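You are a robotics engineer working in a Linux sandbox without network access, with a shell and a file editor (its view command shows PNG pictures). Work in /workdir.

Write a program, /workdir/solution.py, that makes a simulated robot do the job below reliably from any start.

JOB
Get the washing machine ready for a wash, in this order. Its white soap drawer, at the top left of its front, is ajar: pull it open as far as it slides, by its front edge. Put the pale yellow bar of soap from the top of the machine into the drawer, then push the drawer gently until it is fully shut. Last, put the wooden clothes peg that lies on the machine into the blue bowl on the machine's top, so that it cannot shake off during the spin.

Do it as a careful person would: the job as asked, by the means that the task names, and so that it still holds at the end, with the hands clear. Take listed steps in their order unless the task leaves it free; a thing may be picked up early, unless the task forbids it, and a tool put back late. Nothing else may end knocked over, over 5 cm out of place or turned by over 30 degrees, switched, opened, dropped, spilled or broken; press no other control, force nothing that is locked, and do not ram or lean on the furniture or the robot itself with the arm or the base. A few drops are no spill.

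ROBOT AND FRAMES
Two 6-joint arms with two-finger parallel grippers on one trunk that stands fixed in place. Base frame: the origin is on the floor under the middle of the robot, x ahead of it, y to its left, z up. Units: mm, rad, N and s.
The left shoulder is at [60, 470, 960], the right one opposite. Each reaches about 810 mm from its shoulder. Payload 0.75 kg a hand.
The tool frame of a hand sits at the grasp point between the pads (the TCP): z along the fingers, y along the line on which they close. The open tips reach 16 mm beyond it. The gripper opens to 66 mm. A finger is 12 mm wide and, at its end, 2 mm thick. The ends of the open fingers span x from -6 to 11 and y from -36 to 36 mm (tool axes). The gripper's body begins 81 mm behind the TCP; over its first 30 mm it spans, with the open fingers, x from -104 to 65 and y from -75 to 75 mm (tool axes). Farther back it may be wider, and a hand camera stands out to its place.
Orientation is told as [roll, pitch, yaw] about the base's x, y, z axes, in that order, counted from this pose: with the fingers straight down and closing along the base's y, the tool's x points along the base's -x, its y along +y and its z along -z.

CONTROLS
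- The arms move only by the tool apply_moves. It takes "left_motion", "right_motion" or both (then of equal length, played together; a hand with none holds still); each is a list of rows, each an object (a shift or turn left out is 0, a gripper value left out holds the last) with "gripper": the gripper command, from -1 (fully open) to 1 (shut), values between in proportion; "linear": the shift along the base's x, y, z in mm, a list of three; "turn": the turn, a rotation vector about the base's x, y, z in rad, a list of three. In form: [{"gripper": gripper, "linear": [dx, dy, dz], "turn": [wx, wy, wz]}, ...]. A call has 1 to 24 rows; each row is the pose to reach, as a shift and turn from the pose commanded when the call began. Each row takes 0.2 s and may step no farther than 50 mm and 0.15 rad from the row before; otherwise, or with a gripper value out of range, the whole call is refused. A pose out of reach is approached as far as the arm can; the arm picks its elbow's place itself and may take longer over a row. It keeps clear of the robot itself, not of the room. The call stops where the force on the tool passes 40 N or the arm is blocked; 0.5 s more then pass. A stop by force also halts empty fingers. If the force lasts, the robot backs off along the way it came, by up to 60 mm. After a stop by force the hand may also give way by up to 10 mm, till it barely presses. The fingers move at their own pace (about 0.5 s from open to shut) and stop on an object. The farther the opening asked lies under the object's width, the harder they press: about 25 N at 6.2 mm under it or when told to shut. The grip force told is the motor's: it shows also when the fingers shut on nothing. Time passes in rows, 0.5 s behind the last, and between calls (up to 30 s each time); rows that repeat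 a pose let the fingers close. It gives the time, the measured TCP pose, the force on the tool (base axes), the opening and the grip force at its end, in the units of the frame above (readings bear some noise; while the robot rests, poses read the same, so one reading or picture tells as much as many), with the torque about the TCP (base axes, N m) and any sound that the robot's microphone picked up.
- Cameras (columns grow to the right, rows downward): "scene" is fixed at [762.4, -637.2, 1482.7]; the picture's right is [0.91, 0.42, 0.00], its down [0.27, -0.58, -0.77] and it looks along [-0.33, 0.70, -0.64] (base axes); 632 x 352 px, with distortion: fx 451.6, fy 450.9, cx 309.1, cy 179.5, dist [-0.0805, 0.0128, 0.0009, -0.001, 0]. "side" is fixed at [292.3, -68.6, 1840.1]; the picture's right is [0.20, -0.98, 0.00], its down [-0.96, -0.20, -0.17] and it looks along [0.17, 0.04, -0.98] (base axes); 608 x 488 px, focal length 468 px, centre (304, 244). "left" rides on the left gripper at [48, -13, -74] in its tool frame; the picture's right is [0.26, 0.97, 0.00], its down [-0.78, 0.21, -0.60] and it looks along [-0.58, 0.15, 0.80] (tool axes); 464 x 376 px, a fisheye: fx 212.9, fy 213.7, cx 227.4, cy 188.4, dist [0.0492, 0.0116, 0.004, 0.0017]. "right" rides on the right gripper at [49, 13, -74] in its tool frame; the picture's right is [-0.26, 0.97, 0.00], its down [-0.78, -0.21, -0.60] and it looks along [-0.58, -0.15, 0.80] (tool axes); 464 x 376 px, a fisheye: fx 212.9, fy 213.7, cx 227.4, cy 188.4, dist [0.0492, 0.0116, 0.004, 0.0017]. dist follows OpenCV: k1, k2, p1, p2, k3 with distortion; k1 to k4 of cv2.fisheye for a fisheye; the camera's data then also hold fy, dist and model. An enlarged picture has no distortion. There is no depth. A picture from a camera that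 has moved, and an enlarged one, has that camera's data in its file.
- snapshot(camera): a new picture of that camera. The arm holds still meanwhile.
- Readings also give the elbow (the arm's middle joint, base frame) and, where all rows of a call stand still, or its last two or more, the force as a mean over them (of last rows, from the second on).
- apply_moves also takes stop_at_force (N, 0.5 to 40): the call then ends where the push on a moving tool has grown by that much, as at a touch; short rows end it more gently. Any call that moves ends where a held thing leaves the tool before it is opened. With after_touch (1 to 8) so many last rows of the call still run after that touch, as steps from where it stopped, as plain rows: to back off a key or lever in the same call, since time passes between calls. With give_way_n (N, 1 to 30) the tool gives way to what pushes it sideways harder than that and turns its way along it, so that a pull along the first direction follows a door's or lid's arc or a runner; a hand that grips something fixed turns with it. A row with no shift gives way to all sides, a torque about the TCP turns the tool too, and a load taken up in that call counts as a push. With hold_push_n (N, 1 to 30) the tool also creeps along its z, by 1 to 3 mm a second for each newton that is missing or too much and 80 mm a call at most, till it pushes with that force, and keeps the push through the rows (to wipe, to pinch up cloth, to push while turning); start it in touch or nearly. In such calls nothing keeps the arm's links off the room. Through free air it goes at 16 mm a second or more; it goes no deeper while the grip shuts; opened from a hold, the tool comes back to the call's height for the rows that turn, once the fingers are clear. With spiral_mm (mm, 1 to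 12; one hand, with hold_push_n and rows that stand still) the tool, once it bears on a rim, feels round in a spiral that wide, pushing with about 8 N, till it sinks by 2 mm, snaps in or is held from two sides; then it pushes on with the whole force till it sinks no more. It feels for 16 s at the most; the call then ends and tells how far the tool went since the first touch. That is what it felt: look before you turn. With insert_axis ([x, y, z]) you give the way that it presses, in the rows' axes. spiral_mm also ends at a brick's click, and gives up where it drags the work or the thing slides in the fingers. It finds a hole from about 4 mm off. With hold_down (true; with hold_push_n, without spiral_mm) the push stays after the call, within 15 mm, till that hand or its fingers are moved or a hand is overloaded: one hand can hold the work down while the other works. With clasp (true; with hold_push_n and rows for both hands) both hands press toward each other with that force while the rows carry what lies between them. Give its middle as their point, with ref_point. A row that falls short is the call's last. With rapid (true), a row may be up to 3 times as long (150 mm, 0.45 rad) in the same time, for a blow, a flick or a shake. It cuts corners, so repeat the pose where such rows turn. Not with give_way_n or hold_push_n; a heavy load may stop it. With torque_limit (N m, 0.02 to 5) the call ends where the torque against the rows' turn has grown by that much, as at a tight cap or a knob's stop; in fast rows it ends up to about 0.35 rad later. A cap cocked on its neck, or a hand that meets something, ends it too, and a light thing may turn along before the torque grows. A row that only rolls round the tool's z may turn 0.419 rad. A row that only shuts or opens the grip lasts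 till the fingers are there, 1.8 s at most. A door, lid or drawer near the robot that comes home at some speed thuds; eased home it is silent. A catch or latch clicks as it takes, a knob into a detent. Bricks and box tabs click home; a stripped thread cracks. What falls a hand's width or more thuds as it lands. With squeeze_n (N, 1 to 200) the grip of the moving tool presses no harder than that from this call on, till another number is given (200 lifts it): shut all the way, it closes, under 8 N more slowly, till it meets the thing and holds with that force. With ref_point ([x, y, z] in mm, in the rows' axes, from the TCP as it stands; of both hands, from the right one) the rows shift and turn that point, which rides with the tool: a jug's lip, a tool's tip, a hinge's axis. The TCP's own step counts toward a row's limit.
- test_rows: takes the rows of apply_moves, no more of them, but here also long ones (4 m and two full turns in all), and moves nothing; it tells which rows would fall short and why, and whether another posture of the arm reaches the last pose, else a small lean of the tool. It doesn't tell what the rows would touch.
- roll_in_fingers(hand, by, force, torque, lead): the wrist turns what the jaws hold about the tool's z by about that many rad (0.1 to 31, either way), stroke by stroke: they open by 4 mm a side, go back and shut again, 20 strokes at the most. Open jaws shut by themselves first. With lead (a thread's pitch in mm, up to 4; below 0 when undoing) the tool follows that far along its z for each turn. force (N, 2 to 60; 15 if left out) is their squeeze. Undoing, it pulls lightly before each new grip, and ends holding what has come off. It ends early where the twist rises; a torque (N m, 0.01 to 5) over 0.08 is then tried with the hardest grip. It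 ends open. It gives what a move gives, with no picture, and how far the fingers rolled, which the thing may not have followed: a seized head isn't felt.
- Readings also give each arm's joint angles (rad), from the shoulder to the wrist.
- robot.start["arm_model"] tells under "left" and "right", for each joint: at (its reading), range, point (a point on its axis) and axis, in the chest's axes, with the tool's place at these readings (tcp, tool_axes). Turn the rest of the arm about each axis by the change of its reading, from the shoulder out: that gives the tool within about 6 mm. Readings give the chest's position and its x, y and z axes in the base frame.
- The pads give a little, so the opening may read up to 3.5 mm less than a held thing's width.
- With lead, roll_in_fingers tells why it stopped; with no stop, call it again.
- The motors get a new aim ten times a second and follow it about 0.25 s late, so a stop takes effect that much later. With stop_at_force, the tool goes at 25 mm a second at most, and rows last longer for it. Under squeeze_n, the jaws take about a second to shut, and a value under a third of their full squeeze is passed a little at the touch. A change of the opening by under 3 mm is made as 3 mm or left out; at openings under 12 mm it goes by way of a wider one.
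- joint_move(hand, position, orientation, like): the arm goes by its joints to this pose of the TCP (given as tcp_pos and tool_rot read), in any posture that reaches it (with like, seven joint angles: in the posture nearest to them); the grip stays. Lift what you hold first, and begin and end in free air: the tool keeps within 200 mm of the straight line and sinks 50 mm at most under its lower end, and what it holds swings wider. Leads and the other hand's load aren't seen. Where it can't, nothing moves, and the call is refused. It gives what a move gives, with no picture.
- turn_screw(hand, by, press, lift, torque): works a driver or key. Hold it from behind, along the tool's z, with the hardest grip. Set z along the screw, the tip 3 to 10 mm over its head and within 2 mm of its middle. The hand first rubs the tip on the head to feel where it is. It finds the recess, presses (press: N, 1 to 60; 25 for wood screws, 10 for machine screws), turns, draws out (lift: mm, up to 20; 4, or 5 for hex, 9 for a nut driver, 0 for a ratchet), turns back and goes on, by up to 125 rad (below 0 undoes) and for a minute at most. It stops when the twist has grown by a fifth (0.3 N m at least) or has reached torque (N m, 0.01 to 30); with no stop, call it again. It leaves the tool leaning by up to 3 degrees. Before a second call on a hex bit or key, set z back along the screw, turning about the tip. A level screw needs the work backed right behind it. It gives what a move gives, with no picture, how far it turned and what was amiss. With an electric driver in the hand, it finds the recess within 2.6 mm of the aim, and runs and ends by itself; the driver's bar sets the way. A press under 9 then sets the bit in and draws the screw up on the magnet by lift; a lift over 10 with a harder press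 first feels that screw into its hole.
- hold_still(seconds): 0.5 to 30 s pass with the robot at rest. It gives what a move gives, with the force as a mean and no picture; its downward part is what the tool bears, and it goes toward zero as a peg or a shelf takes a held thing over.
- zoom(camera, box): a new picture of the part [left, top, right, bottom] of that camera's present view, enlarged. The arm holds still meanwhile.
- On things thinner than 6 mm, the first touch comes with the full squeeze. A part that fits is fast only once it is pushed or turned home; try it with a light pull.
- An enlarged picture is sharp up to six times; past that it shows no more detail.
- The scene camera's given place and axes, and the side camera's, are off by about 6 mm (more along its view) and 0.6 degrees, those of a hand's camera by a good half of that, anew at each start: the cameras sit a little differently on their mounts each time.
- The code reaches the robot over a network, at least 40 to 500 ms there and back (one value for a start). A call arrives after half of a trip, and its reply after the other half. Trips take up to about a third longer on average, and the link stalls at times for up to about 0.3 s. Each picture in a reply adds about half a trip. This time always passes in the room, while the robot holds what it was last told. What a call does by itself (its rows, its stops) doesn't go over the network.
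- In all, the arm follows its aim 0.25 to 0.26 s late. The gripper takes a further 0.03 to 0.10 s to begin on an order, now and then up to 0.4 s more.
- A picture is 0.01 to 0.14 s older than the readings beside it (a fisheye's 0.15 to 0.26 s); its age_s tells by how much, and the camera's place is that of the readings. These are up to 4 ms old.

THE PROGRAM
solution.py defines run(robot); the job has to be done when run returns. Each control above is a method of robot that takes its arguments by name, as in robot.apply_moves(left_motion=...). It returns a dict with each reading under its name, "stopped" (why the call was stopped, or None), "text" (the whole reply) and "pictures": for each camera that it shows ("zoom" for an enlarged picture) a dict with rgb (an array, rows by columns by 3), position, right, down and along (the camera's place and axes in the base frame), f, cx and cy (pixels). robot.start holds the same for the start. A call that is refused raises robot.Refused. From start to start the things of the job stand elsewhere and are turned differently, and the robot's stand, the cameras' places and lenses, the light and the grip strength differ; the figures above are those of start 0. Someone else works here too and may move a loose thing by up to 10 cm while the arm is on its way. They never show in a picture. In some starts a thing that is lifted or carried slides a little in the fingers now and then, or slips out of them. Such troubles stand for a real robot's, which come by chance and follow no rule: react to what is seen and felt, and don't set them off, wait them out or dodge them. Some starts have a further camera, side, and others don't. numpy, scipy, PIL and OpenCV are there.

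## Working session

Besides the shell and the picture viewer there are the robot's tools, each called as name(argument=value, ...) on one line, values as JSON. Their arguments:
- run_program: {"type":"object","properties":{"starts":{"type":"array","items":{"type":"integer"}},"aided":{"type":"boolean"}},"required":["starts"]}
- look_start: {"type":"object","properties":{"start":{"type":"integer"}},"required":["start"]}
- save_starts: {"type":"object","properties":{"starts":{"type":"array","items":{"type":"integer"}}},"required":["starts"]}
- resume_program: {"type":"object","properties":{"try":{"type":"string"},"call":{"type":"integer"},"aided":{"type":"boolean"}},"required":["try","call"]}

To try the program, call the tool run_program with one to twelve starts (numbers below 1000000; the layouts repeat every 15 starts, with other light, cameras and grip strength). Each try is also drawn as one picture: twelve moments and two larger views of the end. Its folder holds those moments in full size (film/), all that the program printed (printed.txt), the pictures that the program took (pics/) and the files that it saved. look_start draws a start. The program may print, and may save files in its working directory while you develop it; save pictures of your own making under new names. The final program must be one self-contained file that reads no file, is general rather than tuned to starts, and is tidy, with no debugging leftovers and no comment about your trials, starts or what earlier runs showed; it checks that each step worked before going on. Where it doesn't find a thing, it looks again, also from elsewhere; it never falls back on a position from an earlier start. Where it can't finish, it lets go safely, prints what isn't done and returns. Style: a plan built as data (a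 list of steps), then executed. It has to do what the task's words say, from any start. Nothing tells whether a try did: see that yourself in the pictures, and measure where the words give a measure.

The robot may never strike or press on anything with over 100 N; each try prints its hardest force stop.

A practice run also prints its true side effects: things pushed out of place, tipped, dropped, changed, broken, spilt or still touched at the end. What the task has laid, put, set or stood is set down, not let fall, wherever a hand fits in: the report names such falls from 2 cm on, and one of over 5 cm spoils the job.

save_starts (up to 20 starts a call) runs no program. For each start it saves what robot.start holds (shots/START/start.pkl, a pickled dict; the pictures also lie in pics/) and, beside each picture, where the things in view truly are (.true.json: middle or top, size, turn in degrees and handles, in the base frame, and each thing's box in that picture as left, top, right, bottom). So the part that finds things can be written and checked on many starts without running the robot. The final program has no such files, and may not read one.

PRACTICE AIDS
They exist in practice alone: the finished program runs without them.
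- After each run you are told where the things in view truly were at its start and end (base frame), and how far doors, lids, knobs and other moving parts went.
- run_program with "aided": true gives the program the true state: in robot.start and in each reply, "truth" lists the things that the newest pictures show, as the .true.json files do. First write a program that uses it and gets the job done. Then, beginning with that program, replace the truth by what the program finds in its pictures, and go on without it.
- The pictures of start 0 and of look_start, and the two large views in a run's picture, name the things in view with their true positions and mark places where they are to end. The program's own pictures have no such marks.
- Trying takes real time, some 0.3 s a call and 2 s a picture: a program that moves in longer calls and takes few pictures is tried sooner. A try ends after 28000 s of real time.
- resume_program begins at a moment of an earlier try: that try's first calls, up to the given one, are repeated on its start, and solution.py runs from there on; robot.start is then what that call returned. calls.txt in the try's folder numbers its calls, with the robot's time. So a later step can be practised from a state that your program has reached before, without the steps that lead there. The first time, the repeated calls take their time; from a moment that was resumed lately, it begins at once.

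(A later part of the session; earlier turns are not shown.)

```bash
cd /workdir; cat src/g_move.py src/h_job.py
```

```text
# ---------------------------------------------------------------- moving and looking

FREE, CARRY, NEAR, CREEP = 28, 16, 8, 3  # mm a row


def perch(hand, x=300, y=350, z=1150):
    """A base-frame pose out of the way, from where the hand's camera overlooks the space ahead."""
    side = 1 if hand == "left" else -1
    return hand_pose(x, side * y, z, -side * np.arctan2(y + 20, 700 - x), 0.6)


class Worker:
    """Moves the hands through the world and takes pictures of it."""

    def __init__(self, robot):
        self.robot = robot
        self.arms = {hand: Arm(robot, hand) for hand in HANDS}
        self.world = World(self.arms, robot.start["pictures"])
        self.cameras = list(robot.start["pictures"])
        self.hand = None  # the one at work; the other stays parked
        self.held = None  # the thing in it, with its frame given in the tool frame

    @property
    def tool(self):
        return self.world.tool(self.hand)

    def path(self, hand, start, target, speed):
        """Joint path on which the tool goes straight and turns as the joints would, easing in and out."""
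        ends = np.array([start, self.world.joints_for(hand, target)[0]])
        places = forward(hand, ends)[:, :3, 3]
        rows = max(length(places[1] - places[0]), 250 * abs(ends[1] - ends[0]).max()) / speed
        pace = np.ones(int(rows) + 2)
        pace[[0, -1]] = 0.5
        share = (np.cumsum(pace) / pace.sum())[:, None]
        tools = forward(hand, ends[0] + share * (ends[1] - ends[0]))
        tools[:, :3, 3] = places[0] + share * (places[1] - places[0])
        return solve(hand, tools)[0]

    def route(self, stops, speed):
        path = [self.arms[self.hand].aim]
        for stop in stops:
            leg = self.path(self.hand, path[-1], stop, speed)
            if abs(leg[-1] - path[-1]).max() > 0.003 or (stop is stops[-1] and len(path) == 1):
                path += list(leg)
        return np.array(path[1:])

    def holds(self, thing):
        return -6 < self.arms[self.hand].opening - thing.size[1] < 8

    def run(self, path, touching=False):
        """Follow a path; joint friction alone can stop a stretched arm, so it goes on while it makes headway."""
        arm, stops = self.arms[self.hand], 0
        while True:
            before = self.tool[:3, 3]
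            stopped = arm.follow(path, touching)
            if self.held and not self.holds(self.held):
                name, self.held = self.held.name, None
                raise Trouble(f"the {name} slipped out of the fingers")
            if touching or not stopped:
                return arm.follow(path[-1:]) if stops else stopped
            stops += 1
            if stops > 4 or (stops > 1 and length(self.tool[:3, 3] - before) < 2):
                raise Trouble(f"the {self.hand} arm was stopped by force")
            nearest = length(forward(self.hand, path)[:, :3, 3] - forward(self.hand, arm.joints)[:3, 3]).argmin()
            path = path[min(nearest + 1, len(path) - 1):]

    def glide(self, target, speed, touching=False):
        return self.run(self.route([target], speed), touching)

    def miss(self, target):
        """From the tool to the target, or to as near to it as the arm reaches."""
        return self.world.tool(self.hand, self.world.joints_for(self.hand, target)[0])[:3, 3] - self.tool[:3, 3]

    def descend(self, target, way=-UP, slack=7, press=0):
        """Get in line with a pose and go in to it in short stages; a touch is in order within the slack."""
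        for _ in range(3):
            distance = (target - self.tool)[:3, 3] @ way
            if length(self.miss(shift(*-distance * way) @ target)) < 2.5 and length(turn_between(self.tool, target)) < 0.04:
                break
            self.glide(shift(*(3 - distance) * way) @ target, NEAR)
        distance = (target - self.tool)[:3, 3] @ way
        for left in np.linspace(distance, 0, int(abs(distance) / 22) + 2)[1:]:
            stage = shift(*-left * way) @ target
            pressing = left == 0 and press > 0
            stopped = self.glide(shift(z=-press * pressing) @ stage, NEAR * (0.6 if pressing else 1), touching=pressing)
            if stopped or self.miss(stage) @ way > 7:
                if self.miss(target) @ way > slack:
                    raise Trouble(f"the {self.hand} hand met something on its way in")
                return

    def rise(self, height):
        self.glide(shift(z=height) @ self.tool, NEAR * 1.5)

    def travel(self, target, via=()):
        """Go to a pose by the lowest way that keeps clear of everything."""
        points, ignore = hand_points(self.arms[self.hand].opening), ()
        if self.held:
            points, ignore = np.vstack([points, carry(self.held.frame, thing_points(self.held))]), (self.held.name,)
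        start, best = self.tool, (np.inf, None)
        for height in (0, 900, 925, 950, 980, 1020, 1060, 1110):
            stops = [shift(z=max(height - stop[2, 3], 0)) @ stop for stop in (start, *via, target)]
            path = self.route(stops + [target], CARRY if self.held else FREE)
            costs = crowding(self.world, self.world.tool(self.hand, path), points, ignore, spare=12)
            cost = max(costs.max() - max(costs[0], costs[-1]), 0) + 0.05 * costs.sum() + 0.0002 * height
            if cost < best[0] - 0.1:
                best = cost, path
        self.run(best[1])

    def use(self, hand):
        """Park the hand at work, unless it is this one, and work with this one."""
        if self.hand not in (None, hand):
            self.travel(inverse(self.world.machine) @ perch(self.hand))
        self.hand = hand

    def set_fingers(self, opening):
        if abs(self.arms[self.hand].opening - opening) > 1:
            self.arms[self.hand].grip(opening)

    def picture(self, camera):
        picture = self.robot.snapshot(camera=camera)["pictures"][camera]
        if camera in HANDS:
            self.world.calibrate_mount(camera, picture)
        return picture

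    def look(self, camera, drawer_spread=1.0, drawers=()):
        """A new view, fitted to the machine, and that fit; a held thing is measured in it and masked."""
        view = self.world.view(camera, self.picture(camera))
        if self.held and camera == self.hand:
            if self.held.name == "soap":
                self.measure_held(view)
            view.blind |= view.cover(carry(self.tool @ self.held.frame, vertices(self.held)), 8)
        return view, self.world.register(camera, view, drawer_spread, drawers)

    def measure_held(self, view):
        """Find how the held thing sits between the fingertips, about which it may swing."""
        tool, tint = self.tool, tints(view)["lit soap"]
        fits = [fit_thing(view, tint, self.held._replace(frame=tool @ shift(*TIP) @ spin("y", swing) @ shift(*-TIP) @ self.held.frame),
                          tool @ shift(*TIP), (5, 1.5, 5, 0.1, 0.15, 0.08), 10) for swing in (0, -0.25, 0.25)]
        thing, quality = max(fits, key=lambda fit: fit[1])
        if quality > 0.6:
            self.held = thing._replace(frame=inverse(tool) @ thing.frame)


# ---------------------------------------------------------------- the job

PERCHES = ((300, 350, 1150), (330, 250, 1120), (250, 440, 1200))
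LOOKOUTS = ((380, 180, 1070), (430, 40, 1060))
INWARD = np.array([1.0, 0, 0])


class Job(Worker):
    """The steps of the job. Each one checks its result and raises Trouble if it has to be tried again."""

    def survey(self):
        world = self.world
        for place in PERCHES:
            for self.hand in HANDS:
                self.glide(inverse(world.machine) @ perch(self.hand, *place), FREE)
            self.hand = None
            views = world.locate_machine({camera: self.picture(camera) for camera in self.cameras})
            if views:
                world.spot_iron(views)
                for name in SIZES:
                    world.spot(views, name, sizes=SIZES[name][:1])
                return
        raise Trouble("the machine is not to be seen")

    # The drawer.

    def gauge_drawer(self, *likely):
        """Measure how far the drawer is open with the hand's camera, from a second place if need be."""
        for step in (None, (-20, 0, 30), (45, 0, 0)):
            if step:
                self.glide(shift(*step) @ self.tool, CARRY)
            view, fit = self.look(self.hand, 6, likely)
            if shows_drawer(fit):
                return view
        raise Trouble("the drawer is not to be seen")

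    def creep(self, poses, goal, way, patience=np.inf):
        """Press on by these poses until, near the goal, a catch clicks or the tool stalls; tells whether it clicked."""
        arm, stalls = self.arms[self.hand], 0
        arm.clicked = False
        for target in poses:
            before = self.tool[:3, 3]
            stopped = self.glide(target, CREEP, touching=True)
            stalls = stalls + 1 if (self.tool[:3, 3] - before) @ way < 1.2 else 0
            if (arm.clicked or stopped or stalls >= patience) and self.miss(goal) @ way < 9:
                break
        self.glide(shift(*2 * way) @ self.tool, NEAR, touching=True)
        return arm.clicked

    def slide(self, target):
        """Move the drawer along with the tool."""
        if all(self.glide(target, NEAR, touching=True) for _ in range(3)):
            raise Trouble("the drawer does not slide")

    def open_drawer(self):
        world = self.world
        hand, poses = plan_pull(world)
        self.use(hand)
        self.set_fingers(WIDEST)
        self.travel(poses[0])
        view = self.gauge_drawer(TRAVEL / 5, TRAVEL * 0.6, TRAVEL)
        if world.drawer > TRAVEL - 3:
            return
        world.spot([view], "soap", sizes=[SOAP])
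        hand, (_, above, inside, upright, end) = plan_pull(world)
        self.use(hand)
        self.set_fingers(44)
        self.travel(above)
        self.look(hand)
        self.descend(inside)
        self.glide(upright, NEAR / 2, touching=True)
        self.set_fingers(0)
        if not 12 < self.arms[hand].opening < 32:
            raise Trouble("the fingers missed the drawer's front")
        self.slide(shift(x=15) @ end)
        self.creep(shift(x=np.arange(11, -44, -4)) @ end, end, -INWARD, patience=2)
        world.drawer = min(PANEL.low[0] + 9 - self.tool[0, 3], TRAVEL)
        self.set_fingers(44)
        self.rise(45)
        self.set_fingers(WIDEST)
        self.travel(shift(x=70, z=55) @ self.tool)
        self.gauge_drawer()
        if world.drawer < TRAVEL - 5:
            raise Trouble("the drawer is not fully open")
        world.drawer = TRAVEL

    def shut_drawer(self):
        world = self.world
        self.world.things.pop("soap", None)
        hand, (above, before, nearly, home) = plan_push(world)
        self.use(hand)
        self.set_fingers(WIDEST)
        self.travel(shift(z=30) @ above)
        self.look(hand, 4)
        self.set_fingers(0)
        hand, (above, before, nearly, home) = plan_push(world)
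        self.use(hand)
        self.set_fingers(0)
        self.travel(above)
        self.descend(before)
        self.slide(nearly)
        # The wrist gives the last push, as friction in the stretched arm takes up much of the force allowed.
        wrist = shift(*carry(home, (0, 0, -HAND))[0])
        swings = wrist @ spin("y", -np.arange(0, 0.3, 0.025)) @ inverse(wrist)
        clicked = self.creep(np.concatenate([shift(x=np.array([-11, -7, -3])), swings]) @ home, home, INWARD)
        world.drawer = max(home[0, 3] - self.tool[0, 3], 0)
        self.glide(shift(x=-25, z=20) @ self.tool, NEAR)
        self.rise(70)
        self.set_fingers(WIDEST)
        self.travel(plan_drawer_view(world, hand))
        self.gauge_drawer()
        if world.drawer > (5 if clicked else 2):
            raise Trouble("the drawer is not fully shut")
        world.drawer = 0

    # The loose things.

    def supports(self, name):
        """Where a thing may lie, with its goal last."""
        world = self.world
        if name == "soap":
            x, y = (PANEL.high[0] - world.drawer, 0), (TRAY.low[1], TRAY.high[1])
            return ON_TOP, Support(TRAY.high[2], x, y, 0.1), Support(TRAY_FLOOR, x, y, 0.15)
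        if name == "peg" and "bowl" in world.things:
            return ON_TOP, Support(TOP + 10, *(world.things["bowl"].frame[:2, 3, None] + (-45, 45)), 0.15)
        return ON_TOP,

    def find(self, name):
        """Look for a thing with all cameras, and from further places until it is seen."""
        lookouts = [(hand, place) for place in (PERCHES[0], *LOOKOUTS) for hand in HANDS]
        for hand, place in [(None, None)] + [pair for pair in lookouts if pair[1] != PERCHES[0] or pair[0] == self.hand]:
            if hand and self.held and hand != self.hand:
                continue
            if hand:
                self.use(hand)
                self.travel(inverse(self.world.machine) @ perch(hand, *place))
            views = [view for view, fit in map(self.look, self.cameras) if fit]
            if self.world.spot(views, name, self.supports(name)):
                return
        raise Trouble(f"the {name} is not to be seen")

    def watch(self, name, view=None):
        """Look at a thing from close by; tells whether it still lies as it did."""
        world, known = self.world, self.world.things[name]
        x, y = known.frame[:2, 3, None] + (-130, 130)
        nearby = [support._replace(x=np.clip(support.x, *x), y=np.clip(support.y, *y)) for support in self.supports(name)]
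        if not world.spot([view or self.look(self.hand)[0]], name, nearby, [known.size]):
            self.find(name)
            return False
        seen = world.things[name]
        if (seen.frame @ inverse(known.frame))[0, 0] < 0:
            seen = world.things[name] = seen._replace(frame=seen.frame @ spin("z", np.pi))
        turned = name != "bowl" and length(turn_between(known.frame, seen.frame)) > 0.25
        return length(seen.frame[:3, 3] - known.frame[:3, 3]) < 18 and seen.size == known.size and not turned

    def pick(self, transfer):
        """Take the thing as planned; tells whether it did, which it does not if the thing lies otherwise."""
        world, name = self.world, transfer.name
        hand, turn, grip = transfer.best_pick()
        self.use(hand)
        self.set_fingers(WIDEST)
        self.travel(world.things[name].frame @ turn @ grip @ shift(z=-70))
        if not self.watch(name):
            return False
        self.set_fingers(HANDLING[name].opening)
        self.glide(world.things[name].frame @ turn @ grip @ shift(z=-34), NEAR)
        if not self.watch(name):
            return False
        thing = world.things[name]
        tool = thing.frame @ turn @ grip
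        self.descend(tool, tool[:3, 2], *{"soap": (7, 0), "peg": (12, 4)}[name])
        self.set_fingers(0)
        if not self.holds(thing):
            raise Trouble(f"the fingers missed the {name}")
        self.held = thing._replace(frame=inverse(grip))
        self.rise(30)
        self.look(hand)
        return True

    def put_down(self, transfer):
        """Set the held thing down at its goal or, for a better grip, on the top; tells whether at its goal."""
        world, name = self.world, transfer.name
        for _ in range(4):
            rest, final = transfer.best_rest(self.hand, inverse(self.held.frame))
            rim = {"soap": TRAY.high[2], "peg": TOP + BOWL_HEIGHT}[name] if final else TOP
            height = max(rim + 21 - carry(rest, vertices(self.held))[:, 2].min(), 30)
            hover = shift(z=height) @ rest @ inverse(self.held.frame)
            over_edge = final and name == "soap" and self.tool[0, 3] > 0
            self.travel(hover, [shift(x=-rest[0, 3], z=40) @ hover] * bool(over_edge))
            view, _ = self.look(self.hand, 3)
            if not (final and name == "peg") or self.watch("bowl", view):
                break
        else:
            raise Trouble("the bowl does not stay in its place")
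        rest, final = transfer.best_rest(self.hand, inverse(self.held.frame), near=rest)
        self.descend(rest @ inverse(self.held.frame), -UP, *((20, 0) if final and name == "peg" else (12, 3)))
        world.things[name], self.held = self.held._replace(frame=rest), None
        self.set_fingers(min(world.things[name].size[1] + 16, WIDEST))
        self.rise(height + 5)
        self.set_fingers(WIDEST)
        return final

    def at_goal(self, name):
        x, y, z = self.world.things[name].frame[:3, 3]
        if name == "soap":
            return z < TRAY.high[2] - 30
        return length(self.world.things["bowl"].frame[:2, 3] - (x, y)) < 50

    def bring(self, name):
        """Bring the soap into the drawer or the peg into the bowl."""
        world = self.world
        for needed in ("bowl", name):
            if needed not in world.things:
                self.find(needed)
        relay_cost = RELAY_COST
        for _ in range(8):
            if not self.held and self.at_goal(name):
                return
            transfer = Transfer(world, name, relay_cost)
            if self.held or self.pick(transfer):
                self.put_down(transfer)
                self.watch(name)
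                relay_cost += 0.8
        raise Trouble(f"the {name} did not get to its place")

    # Clearing up.

    def back_off(self):
        """Let go of the drawer, if that is held, and take the hand up and clear."""
        if self.hand and self.tool[2, 3] < TOP + 65:
            if not self.held:
                self.glide(self.tool, NEAR, touching=True)
                self.set_fingers(min(self.arms[self.hand].opening + 16, WIDEST))
            self.rise(TOP + 80 - self.tool[2, 3])

    def recover(self, name=None):
        self.back_off()
        if name and not self.held:
            self.set_fingers(WIDEST)
            self.find(name)

    def finish(self):
        """Set down on the top what is still held, and park."""
        self.back_off()
        if self.held:
            transfer = Transfer(self.world, self.held.name, -np.inf)
            self.put_down(transfer)
        self.use(None)


Step = namedtuple("Step", "text action things tries")
PLAN = [
    Step("find the machine and the things on it", Job.survey, (), 2),
    Step("pull the soap drawer fully open", Job.open_drawer, (), 4),
    Step("put the soap into the drawer", Job.bring, ("soap",), 7),
    Step("push the drawer shut", Job.shut_drawer, (), 4),
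    Step("put the peg into the bowl", Job.bring, ("peg",), 7),
]


def carry_out(job, step):
    for attempt in range(step.tries):
        try:
            if attempt:
                job.recover(*step.things)
            step.action(job, *step.things)
            return True
        except (Trouble, job.robot.Refused) as trouble:
            print(f"{step.text}: {trouble}")
    return False


def run(robot):
    job = Job(robot)
    left_to_do = list(PLAN)
    while left_to_do and carry_out(job, left_to_do[0]):
        print("done:", left_to_do.pop(0).text)
    for step in left_to_do:
        print("NOT done:", step.text)
    if not carry_out(job, Step("let go and park the hands", Job.finish, (), 3)):
        print("NOT done: let go and park the hands")
```

```bash
cd /workdir; cat src/c_view.py src/d_find.py
```

```text
# ---------------------------------------------------------------- pictures

def sample(image, pixels):
    return map_coordinates(image, [pixels[..., 1], pixels[..., 0]], order=1, mode="nearest")


def picture_pose(picture):
    left, _, right = np.linalg.svd(np.array([picture[axis] for axis in ("right", "down", "along")], float).T)
    return pose(left @ right, picture["position"])


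class View:
    """A picture, the pose of its camera and a mask of the pixels that show the robot or nothing."""

    def __init__(self, picture, frame):
        self.frame = frame
        self.rgb = picture["rgb"].astype(np.float32)
        self.model, self.dist = picture.get("model"), picture.get("dist")
        self.focal = np.array([picture["f"], picture.get("fy", picture["f"])], float)
        self.centre = np.array([picture["cx"], picture["cy"]], float)
        self.blind = np.ones(self.rgb.shape[:2], np.uint8)
        self.blind[2:-2, 2:-2] = 0
        if self.model == "fisheye":
            rows, columns = np.indices(self.blind.shape)
            self.blind[np.hypot(columns - self.centre[0], rows - self.centre[1]) > 1.16 * self.focal[0]] = 1

    @property
    def eye(self):
        return self.frame[:3, 3]

    def project(self, points):
        """Pixels of points; those out of the lens's range land far outside the picture."""
        x, y, z = np.moveaxis((points - self.eye) @ self.frame[:3, :3], -1, 0)
        radius = np.hypot(x, y) + 1e-9
        angle = np.arctan2(radius, z)
        if self.model == "fisheye":
            capped = np.minimum(angle, 1.4)
            gain = angle * np.polyval([*self.dist[::-1], 1], capped ** 2)
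        else:
            gain = np.tan(np.minimum(angle, 1.4))
            if self.model:
                gain *= np.polyval([self.dist[4], self.dist[1], self.dist[0], 1], np.minimum(gain, 1) ** 2)
        return np.stack([x, y], -1) * (gain / radius)[..., None] * self.focal + self.centre

    def on_plane(self, pixels, height):
        """Where the rays through these pixels meet a level plane."""
        flat = (np.atleast_2d(pixels) - self.centre) / self.focal
        angles = np.linspace(0, 1.35, 200)
        rays = np.stack([np.sin(angles), 0 * angles, np.cos(angles)], 1)
        radii = (self.project(carry(self.frame, rays))[:, 0] - self.centre[0]) / self.focal[0]
        angle = np.interp(length(flat), radii, angles)
        rays = np.c_[unit(flat) * np.sin(angle)[:, None], np.cos(angle)] @ self.frame[:3, :3].T
        return self.eye + rays * ((height - self.eye[2]) / np.minimum(rays[:, 2], -1e-3))[:, None]

    def area(self, x, y, height):
        """Mask of the pixels that show a level rectangle."""
        points = self.on_plane(np.argwhere(np.ones_like(self.blind))[:, ::-1], height)[:, :2]
        return ((points > (x[0], y[0])) & (points < (x[1], y[1]))).all(1).reshape(self.blind.shape)

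    def cover(self, points, margin=0):
        """Mask of the pixels that a convex body with these corners covers."""
        mask = np.zeros_like(self.blind)
        hull = cv2.convexHull(np.round(self.project(points) * 8).astype(np.int32))
        cv2.fillConvexPoly(mask, hull, 1, shift=3)
        if margin:
            cv2.polylines(mask, [hull], True, 1, 2 * margin, shift=3)
        return mask

    def hide_balls(self, centres, radii):
        for pixel, distance, radius in zip(self.project(centres), length(centres - self.eye), radii):
            if abs(pixel).max() < 2000:
                cv2.circle(self.blind, tuple(map(int, pixel)), int(1.15 * self.focal[0] * radius / distance), 1, -1)

    def sees(self, points):
        return sample(self.blind, self.project(points)) == 0

    def normals(self, points, tangents, outward):
        """Pixels of edge points, the edge's outward normals there, and pixels per mm along them."""
        pixels = self.project(points)
        along = unit(self.project(points + 0.2 * tangents) - pixels)
        normals = along[..., ::-1] * (1, -1)
        scale = ((self.project(points + 0.2 * outward) - pixels) * normals).sum(-1) / 0.2
        return pixels, normals * np.sign(scale)[..., None], abs(scale)

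    def colours(self):
        """Red, green and blue as shares of the colour of the machine's white top."""
        top = self.area((10, 400), (10 - WIDTH, -10), TOP) & (self.blind == 0)
        seen = self.rgb[top if top.sum() > 1500 else self.blind == 0]
        white = np.median(seen[seen.min(1) >= np.percentile(seen.min(1), 60)], 0)
        return np.moveaxis(cv2.GaussianBlur(self.rgb / np.maximum(white, 20), (0, 0), 0.7), -1, 0)


# found and slides have one entry for each visible point of the outline; seen is their share of all its points.
Fit = namedtuple("Fit", "frame change covariance found slides seen")


def find_edges(view, image, pixels, normals, reach, contrast):
    """Offsets along the normals to where the image falls most steeply, and a weight for each."""
    window = 2 * int(np.clip(reach // 4, 1, 6))
    steps = np.arange(-reach - window / 2, reach + window / 2 + 0.1, 0.5)
    lines = pixels[:, None] + steps[:, None] * normals[:, None]
    sums = np.pad(np.cumsum(sample(image, lines), 1), ((0, 0), (1, 0)))
    blind = np.pad(np.cumsum(sample(view.blind, lines), 1), ((0, 0), (1, 0)))
    at = np.arange(window, len(steps) - window)
    fall = (sums[:, at] - sums[:, at - window] - sums[:, at + window + 1] + sums[:, at + 1]) / window
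    fall[blind[:, at + window + 1] > blind[:, at - window]] = 0
    best = (fall * np.exp(-0.5 * (steps[at] / reach) ** 2)).argmax(1)
    inner = np.clip(best, 1, len(at) - 2)
    before, peak, after = (fall[np.arange(len(best)), inner + i] for i in (-1, 0, 1))
    offsets = steps[at][inner] + np.clip(0.25 * (before - after) / np.minimum(before - 2 * peak + after, -1e-6), -0.5, 0.5)
    good = (best == inner) & (peak > contrast) & (before > 0) & (after > 0)
    return offsets, good * np.minimum(peak / (3 * contrast), 1)


def align(view, image, outline, frame, pivot, covariance, reaches, contrast):
    """Move a body from its expected pose until its outline lies on the edges of a bright area in the image.

    outline(eye, slide) gives edge points, tangents, outward normals and which points slide, in the body's frame.
    The covariance is that of the expected pose: shift and turn in the pivot's axes, then the slide.
    """
    change, prior = np.zeros(7), np.linalg.inv(covariance)
    for reach in reaches:
        placed = pivot @ twist(change) @ inverse(pivot) @ frame
        points, tangents, outward, slides = outline(carry(inverse(placed), view.eye)[0], change[6])
        points, turn = carry(placed, points), placed[:3, :3].T
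        pixels, normals, scale = view.normals(points, tangents @ turn, outward @ turn)
        offsets, weights = find_edges(view, image, pixels, normals, reach, contrast)
        push = outward @ turn @ pivot[:3, :3]
        lever = carry(inverse(pivot), points) - change[:3]
        slopes = np.c_[push, np.cross(lever, push), -outward[:, 0] * slides] * scale[:, None]
        step, tolerance = np.zeros(7), max(0.6, reach / 5)
        for _ in range(5):
            trust = weights / (1 + ((offsets - slopes @ step) / tolerance) ** 2) / (3 * tolerance) ** 2
            information = slopes.T @ (slopes * trust[:, None]) + prior
            step = np.linalg.solve(information, slopes.T @ (trust * offsets) - prior @ change)
        change += step
    found = (weights > 0) & (abs(offsets - slopes @ step) < np.maximum(1.3, scale))
    visible = np.all([sample(view.blind, pixels + side * normals) == 0 for side in (-2, 2)], 0)
    return Fit(pivot @ twist(change) @ inverse(pivot) @ frame, change, np.linalg.inv(information),
               found[visible], slides[visible] > 0, visible.mean() if len(visible) else 0)


def box_outline(low, high, rounding, eye, density=0.025):
    """Points, tangents and outward normals of a rounded box's silhouette."""
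    low, high = np.add(low, rounding), np.subtract(high, rounding)
    parts = [np.zeros((0, 9))]
    for a, side_b, side_c in product(range(3), (-1, 1), (-1, 1)):
        b, c = (a + 1) % 3, (a + 2) % 3
        point, sides = np.zeros(3), np.zeros(3)
        sides[[b, c]] = side_b, side_c
        point[[b, c]] = np.where(sides > 0, high, low)[[b, c]]
        facing = sides * (eye - point) > 0
        if facing[b] == facing[c]:
            continue
        tangent = np.eye(3)[a]
        normal = unit(np.cross(tangent, point - eye))
        normal *= np.sign(normal @ sides)
        point[a] = low[a] + 2
        while point[a] < high[a] - 1:
            parts.append(np.r_[point + rounding * normal, tangent, normal][None])
            point[a] += max(2, density * length(point - eye))
    return np.split(np.vstack(parts), 3, axis=1)


def slid(box, drawer):
    """Low and high corner of a part of the machine with the drawer so far open."""
    offset = (drawer * box.slides, 0, 0)
    return np.subtract(box.low, offset), np.subtract(box.high, offset)


def ray_hits(eye, targets, low, high):
    """How far along each ray from the eye a box begins; the target lies at 1."""
    rays = targets - eye
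    rays[abs(rays) < 1e-9] = 1e-9
    a, b = (low - eye) / rays, (high - eye) / rays
    enter, leave = np.minimum(a, b).max(1), np.maximum(a, b).min(1)
    return np.where((leave > enter) & (leave > 0), enter, np.inf)


def machine_outline(eye, drawer):
    """The machine's edges that stand out against the room or against the drawer's shaded inside."""
    boxes = (SLAB, PANEL, LIP, TRAY, BODY, FASCIA, DIAL, PORTHOLE)
    parts = []
    for own, box in enumerate(boxes[:5]):
        points, tangents, outward = box_outline(*slid(box, drawer), box.rounding, eye, 0.1 if box is BODY else 0.025)
        beyond = points + outward * 0.012 * length(points - eye)[:, None]
        behind, before = (np.array([ray_hits(eye, targets, *slid(other, drawer)) for other in boxes])
                          for targets in (beyond, points - 0.3 * outward))
        behind[own] = before[own] = np.inf
        distance = behind.min(0)
        height = eye[2] + (beyond[:, 2] - eye[2]) * np.minimum(distance, 100)
        shaded = (behind.argmin(0) == boxes.index(TRAY)) & (height > TRAY.high[2] - 0.1) & (distance > 1)
        keep = (before.min(0) > 1) & (np.isinf(distance) | shaded) & (points[:, 0] < DEPTH - 20)
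        if box is BODY:
            keep &= abs(tangents[:, 2]) > 0.5
        moves = box.slides & (box is not TRAY)
        parts.append(np.c_[points, tangents, outward, np.full(len(points), moves)][keep])
    parts = np.vstack(parts)
    return parts[:, :3], parts[:, 3:6], parts[:, 6:9], parts[:, 9]


def finger_slices(opening):
    """Convex pieces that make up the two fingers, as corner points in the tool frame."""
    # Back from the tip: z, far and near x, inner and outer y.
    sections = ((16, -1.2, 8.5, 0, 2.3), (-10, -10.5, 14, 2.4, 13), (-35, -19, 19, 4.8, 23),
                (-46, -23, 32, 5.8, 25), (-60, -28, 32, 7.2, 25), (-85, -28, 20, 7.2, 42))
    rings = [corners((far, inner, z), (near, outer, z))[::2] + (0, opening / 2, 0)
             for z, far, near, inner, outer in sections]
    return [np.vstack([a + (b - a) * share for share in (0, 0.5, 1)]) * (1, side, 1)
            for side in (-1, 1) for a, b in zip(rings, rings[1:])]


def mount_error(view, red):
    """How far a hand's camera sits from its given place, from the outline of the open fingers.

    The view's frame is the camera's given pose in the tool frame.
    """
    edges = []
    for side, (start, end, outward) in product((-1, 1), FINGER_EDGES):
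        start, end = (np.add(point, (0, WIDEST / 2, 0)) * (1, side, 1) for point in (start, end))
        for point in np.linspace(start, end, 3 + int(length(end - start) / 5)):
            edges.append([point, unit(end - start), np.multiply(outward, (1, side, 1))])
    points, tangents, outward = np.moveaxis(np.array(edges), 1, 0)
    normals = view.normals(points, tangents, outward)[1]
    best = np.zeros(3)
    for step, span, gap in ((1.0, 10, 2.5), (0.25, 6, 1.0)):
        steps = step * np.arange(-span, span + 1)
        errors = best + np.stack(combinations(steps, steps, steps), 1)
        pixels = view.project(points - errors[:, None])
        outside, inside = sample(red, pixels + gap * normals), sample(red, pixels - gap * normals)
        scale = sample(red, pixels + 3 * normals) + sample(red, pixels - 3 * normals) + 10
        best = errors[np.clip((outside - inside) / scale, -0.2, 0.3 if gap > 1 else 1).sum(1).argmax()]
    return best


# ---------------------------------------------------------------- finding things

def guess_machine(views, count=4):
    """Likely x, y and yaw of the machine, best first: where a white box fits the views (in the base frame)."""
    x, y, yaw = combinations(np.arange(240, 700, 20), np.arange(-260, 500, 20), np.radians(np.arange(-60, 61, 5)))
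    frames = shift(x, y) @ spin("z", yaw)
    up, front, left, right = np.array([(0, 0, 1), (-1, 0, 0), (0, 1, 0), (0, -1, 0)], float)
    edges = (((0, 0, TOP), (0, -WIDTH, TOP), up, front), ((0, 0, TOP), (450, 0, TOP), up, left),
             ((0, -WIDTH, TOP), (450, -WIDTH, TOP), up, right), ((0, 0, TOP), (16, 0, 300), front, left))
    top = np.stack(combinations((40, 200, 400), -np.linspace(40, WIDTH - 40, 5), (TOP,)), 1)
    score = np.zeros(len(frames))
    for view in views:
        grey = view.rgb.min(2)
        white = np.clip((grey / np.percentile(grey[view.blind == 0], 97) - 0.35) / 0.3, 0, 1)
        eyes = carry(inverse(frames), view.eye)

        def whiteness(points):
            pixels = view.project(carry(frames, points))
            return np.where(sample(view.blind, pixels) > 0, np.nan, sample(white, pixels))

        score += 0.5 * np.nansum(whiteness(top) - 0.7, 1)
        for start, end, face, other in edges:
            points = np.linspace(start, end, 11)[1:-1]
            outward = unit(np.cross(np.subtract(end, start), points - eyes))
            outward *= np.sign(outward @ (face + other))[..., None]
            stands_out = ((eyes - points) @ face > 0) != ((eyes - points) @ other > 0)
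            for gap in (10, 30):
                score += np.nansum(stands_out * (whiteness(points - gap * outward) - whiteness(points + gap * outward)), 1) / 2
    guesses = []
    for _ in range(count):
        best = score.argmax()
        guesses.append((x[best], y[best], yaw[best]))
        score[(np.hypot(x - x[best], y - y[best]) < 70) & (abs(yaw - yaw[best]) < 0.25)] = -np.inf
    return guesses


def tints(view):
    """For each thing, an image that is near 1 on its colour and near 0 on white.

    "lit soap" also takes in the faces of the soap on which the room casts a warmer light.
    """
    red, green, blue = view.colours()
    yellow, orange, warm = (green - blue) / (green + 0.1), (red - green) / (red + 0.1), (red - blue) / (red + 0.1)
    lemon = (2 * green - red - blue) / (green + 0.1)
    images = {"soap": np.minimum(lemon / 0.19, warm / 0.3),
              "lit soap": np.min([yellow / 0.26, (yellow - orange) / 0.06, (0.55 - yellow) / 0.12], 0).clip(0, 1.1),
              "peg": np.min([warm / 0.4, orange / 0.18, 2.2 - lemon / 0.07], 0),
              "bowl": (blue - np.maximum(red, green)) / (blue + 0.1) / 0.25,
              "iron": (np.minimum(green, blue) - red) / (green + 0.1) / 0.25}
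    return {name: np.clip(image, 0, 1.5) for name, image in images.items()}


# A thing's frame lies at its middle, with x along its length and z up.
Thing = namedtuple("Thing", "name frame size")
# A place where a thing may lie: its height, its ranges of x and y, and how much the thing may tilt there.
Support = namedtuple("Support", "height x y tilt")
ON_TOP = Support(TOP, (0, 460), (-WIDTH, 0), 0.015)
SIZES = {"soap": (SOAP, (SOAP[0], SOAP[2], SOAP[1]), (SOAP[1], SOAP[2], SOAP[0])),
         "peg": (PEG,), "bowl": ((2 * BOWL_RADIUS, 2 * BOWL_RADIUS, BOWL_HEIGHT),)}
CHAMFER = {"soap": 5, "peg": 0}


def ring(radius, height, count):
    angles = np.linspace(0, 2 * np.pi, count, endpoint=False)
    return np.stack([radius * np.cos(angles), radius * np.sin(angles), np.full(count, height)], 1)


def vertices(thing):
    """Corners of the soap or the peg in its own frame."""
    halves = np.divide(thing.size, 2) - 0.4 - CHAMFER[thing.name] * (1 - np.eye(3))
    return np.unique(np.vstack([corners(-half, half) for half in halves]), axis=0)


def hull_outline(points, eye):
    """Points, tangents and outward normals of a convex body's silhouette."""
    rays = points - eye
    axis = unit(rays.mean(0))
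    across = unit(np.cross(axis, rays[0]))
    flat = rays @ np.transpose([across, np.cross(axis, across)]) / (rays @ axis)[:, None]
    loop = points[cv2.convexHull(flat.astype(np.float32), returnPoints=False).ravel()]
    parts = []
    for start, end in zip(loop, np.roll(loop, -1, 0)):
        normal, count = unit(np.cross(end - start, start - eye)), 1 + int(length(end - start) / 3)
        parts += [np.r_[start + (end - start) * (i + 0.5) / count, unit(end - start), normal * np.sign(normal @ start)]
                  for i in range(count)]
    return np.split(np.array(parts), 3, axis=1)


def thing_outline(thing):
    """The outline function of a thing; for the bowl, the line where its white inside meets the blue rim."""
    def outline(eye, _):
        if thing.name == "bowl":
            points = ring(BOWL_RADIUS - 4.5, BOWL_HEIGHT / 2 - 2.5, 60)
            tangents = unit(np.cross((0, 0, 1), points))
            outward = unit(np.cross(tangents, points - eye))
            outward *= -np.sign((outward * points * (1, 1, 0)).sum(1))[:, None]
        else:
            points, tangents, outward = hull_outline(vertices(thing), eye)
        return points, tangents, outward, np.zeros(len(points))
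    return outline


def probes(name, size):
    """Points that show the thing's colour from any side, and points around it that do not."""
    if name == "bowl":
        return ring(BOWL_RADIUS - 2, BOWL_HEIGHT / 2 - 2, 20), ring(BOWL_RADIUS - 22, BOWL_HEIGHT / 2 - 2, 8)
    if name == "peg":
        return (np.stack(combinations(np.linspace(-32, 32, 7), (-3.5, 3.5), (1,)), 1),
                np.stack(combinations(np.linspace(-28, 28, 4), (-19, 19), (0,)), 1))
    half = np.divide(size, 2)
    return (np.stack(combinations(*(np.array([-1, 0, 1]) * (reach - 4) for reach in half)), 1),
            np.stack(combinations((-half[0] - 30, half[0] + 30), (-half[1] - 30, half[1] + 30), (0,)), 1))


def fill_fork(view, tint, peg):
    """The tint with the gap between the legs of this peg filled in, and the peg centred on that shape."""
    near = (view.cover(carry(peg.frame, corners((-64, -14, -5), (64, 14, 5))), 1) > 0) & (view.blind == 0)
    if near.sum() < 1000:
        return tint, peg
    mask = np.uint8(near & (tint > 0.6 * np.percentile(tint[near], 96)))
    _, labels, stats, _ = cv2.connectedComponentsWithStats(mask)
    large = 1 + np.flatnonzero(stats[1:, cv2.CC_STAT_AREA] > 0.15 * mask.sum())
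    if not len(large):
        return tint, peg
    pixels = np.argwhere(np.isin(labels, large))[:, ::-1]
    cv2.fillConvexPoly(mask, cv2.convexHull(pixels.astype(np.int32)), 1)
    along = carry(inverse(peg.frame), view.on_plane(pixels, peg.frame[2, 3]))[:, 0]
    centred = peg._replace(frame=peg.frame @ shift(x=(along.min() + along.max()) / 2))
    return cv2.GaussianBlur(np.float32(mask), (0, 0), 0.8), centred


def fit_thing(view, tint, thing, pivot, spread, reach):
    """Refine a thing's pose on its edges; returns it and a mark from 0 to 1 for how well they were found."""
    pixels = np.clip(reach * view.focal[0] / length(thing.frame[:3, 3] - view.eye), 3, 30)
    reaches = [max(3, int(pixels * share)) for share in (1, 0.7, 0.5, 0.3, 0, 0)]
    fit = align(view, tint, thing_outline(thing), thing.frame, pivot, np.diag(np.square([*spread, 1])), reaches, 0.1)
    return thing._replace(frame=fit.frame), fit.found.mean() * min(0.55 + fit.seen / 2, 1) if fit.seen > 0.35 else 0


def find_thing(view, name, size, supports):
    """The thing as it lies on one of the supports and a mark for the fit, which is 0 if it is not seen."""
    images, fits = tints(view), [(None, 0)]
    tint = others = images[name]
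    if name == "peg":
        # Floor, furniture and shaded sides of things are brown, too: it has to lie on white.
        ground = np.uint8(view.area((2, DEPTH), (3 - WIDTH, -3), TOP))
        for z, x, y, _ in supports[1:]:
            ground |= view.cover(corners(*zip(x, y, (z, z + 20))))
        view, others = copy(view), np.max(list(images.values()), 0)
        view.blind = view.blind | (cv2.erode(ground, np.ones((3, 3))) == 0)
    own, others = (np.where(view.blind > 0, 0.25, np.minimum(cv2.dilate(image, np.ones((2, 2))), 1)) for image in (tint, others))
    seeds = cv2.dilate(tint * (view.blind == 0), np.ones((7, 7)))
    yaws = np.zeros(1) if name == "bowl" else np.radians(np.arange(0, 180, 9))
    for support in supports:
        x, y = combinations(*(np.arange(low + 4, high - 3, 4) for low, high in (support.x, support.y)))
        centres = np.stack([x, y, np.full(x.shape, support.height + size[2] / 2)], 1)
        if name != "bowl":
            strength = sample(seeds, view.project(centres))
            centres = centres[np.argsort(-strength)[:min(1500, (strength > 0.35).sum())]]
        if not len(centres):
            continue
        inside, around = (sample(image, view.project(centres[:, None, None] + carry(spin("z", yaws), points))).mean(-1)
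                          for image, points in zip((own, others), probes(name, size)))
        score = inside - 0.8 * around
        for _ in range(3):
            place, turn = np.unravel_index(score.argmax(), score.shape)
            if score[place, turn] < 0.25:
                break
            guess = Thing(name, shift(*centres[place]) @ spin("z", yaws[turn]), size)
            spread = (8, 8, (2 if name == "soap" else 0.7) + 20 * support.tilt, support.tilt, support.tilt, 0.25)
            edges, guess = fill_fork(view, tint, guess) if name == "peg" else (images.get("lit " + name, tint), guess)
            fits.append(fit_thing(view, edges, guess, shift(*guess.frame[:3, 3]), spread, 11))
            if fits[-1][1] > 0.85:
                break
            score[np.ix_(length(centres - centres[place]) < 25, np.cos(2 * (yaws - yaws[turn])) > 0.5)] = 0
    thing, quality = max(fits, key=lambda fit: fit[1])
    return thing, quality * (quality > 0.55)


def find_iron(view):
    """Low and high x, y of what a camera in front of the iron sees of it, or None."""
    images = tints(view)
    mask = (images["iron"] > 0.5) & (images["bowl"] < 0.5 * images["iron"]) & (view.blind == 0)
    mask = mask & view.cover(corners((0, -WIDTH, TOP), (DEPTH, 0, TOP + 60)))
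    mask = cv2.morphologyEx(mask, cv2.MORPH_OPEN, np.ones((3, 3)))
    _, labels, stats, _ = cv2.connectedComponentsWithStats(mask)
    large = 1 + np.flatnonzero(stats[1:, cv2.CC_STAT_AREA] > max(60, 0.2 * mask.sum()))
    if not len(large):
        return None
    points = view.on_plane(np.argwhere(np.isin(labels, large))[:, ::-1], TOP + 12)[:, :2]
    front = np.percentile(points[:, 0], 0.5)
    left, right = np.percentile(points[points[:, 0] < front + 110, 1], (99.5, 0.5))
    return np.array([(front, right), (front + 120, left)]) if view.eye[0] < front - 100 else None
```

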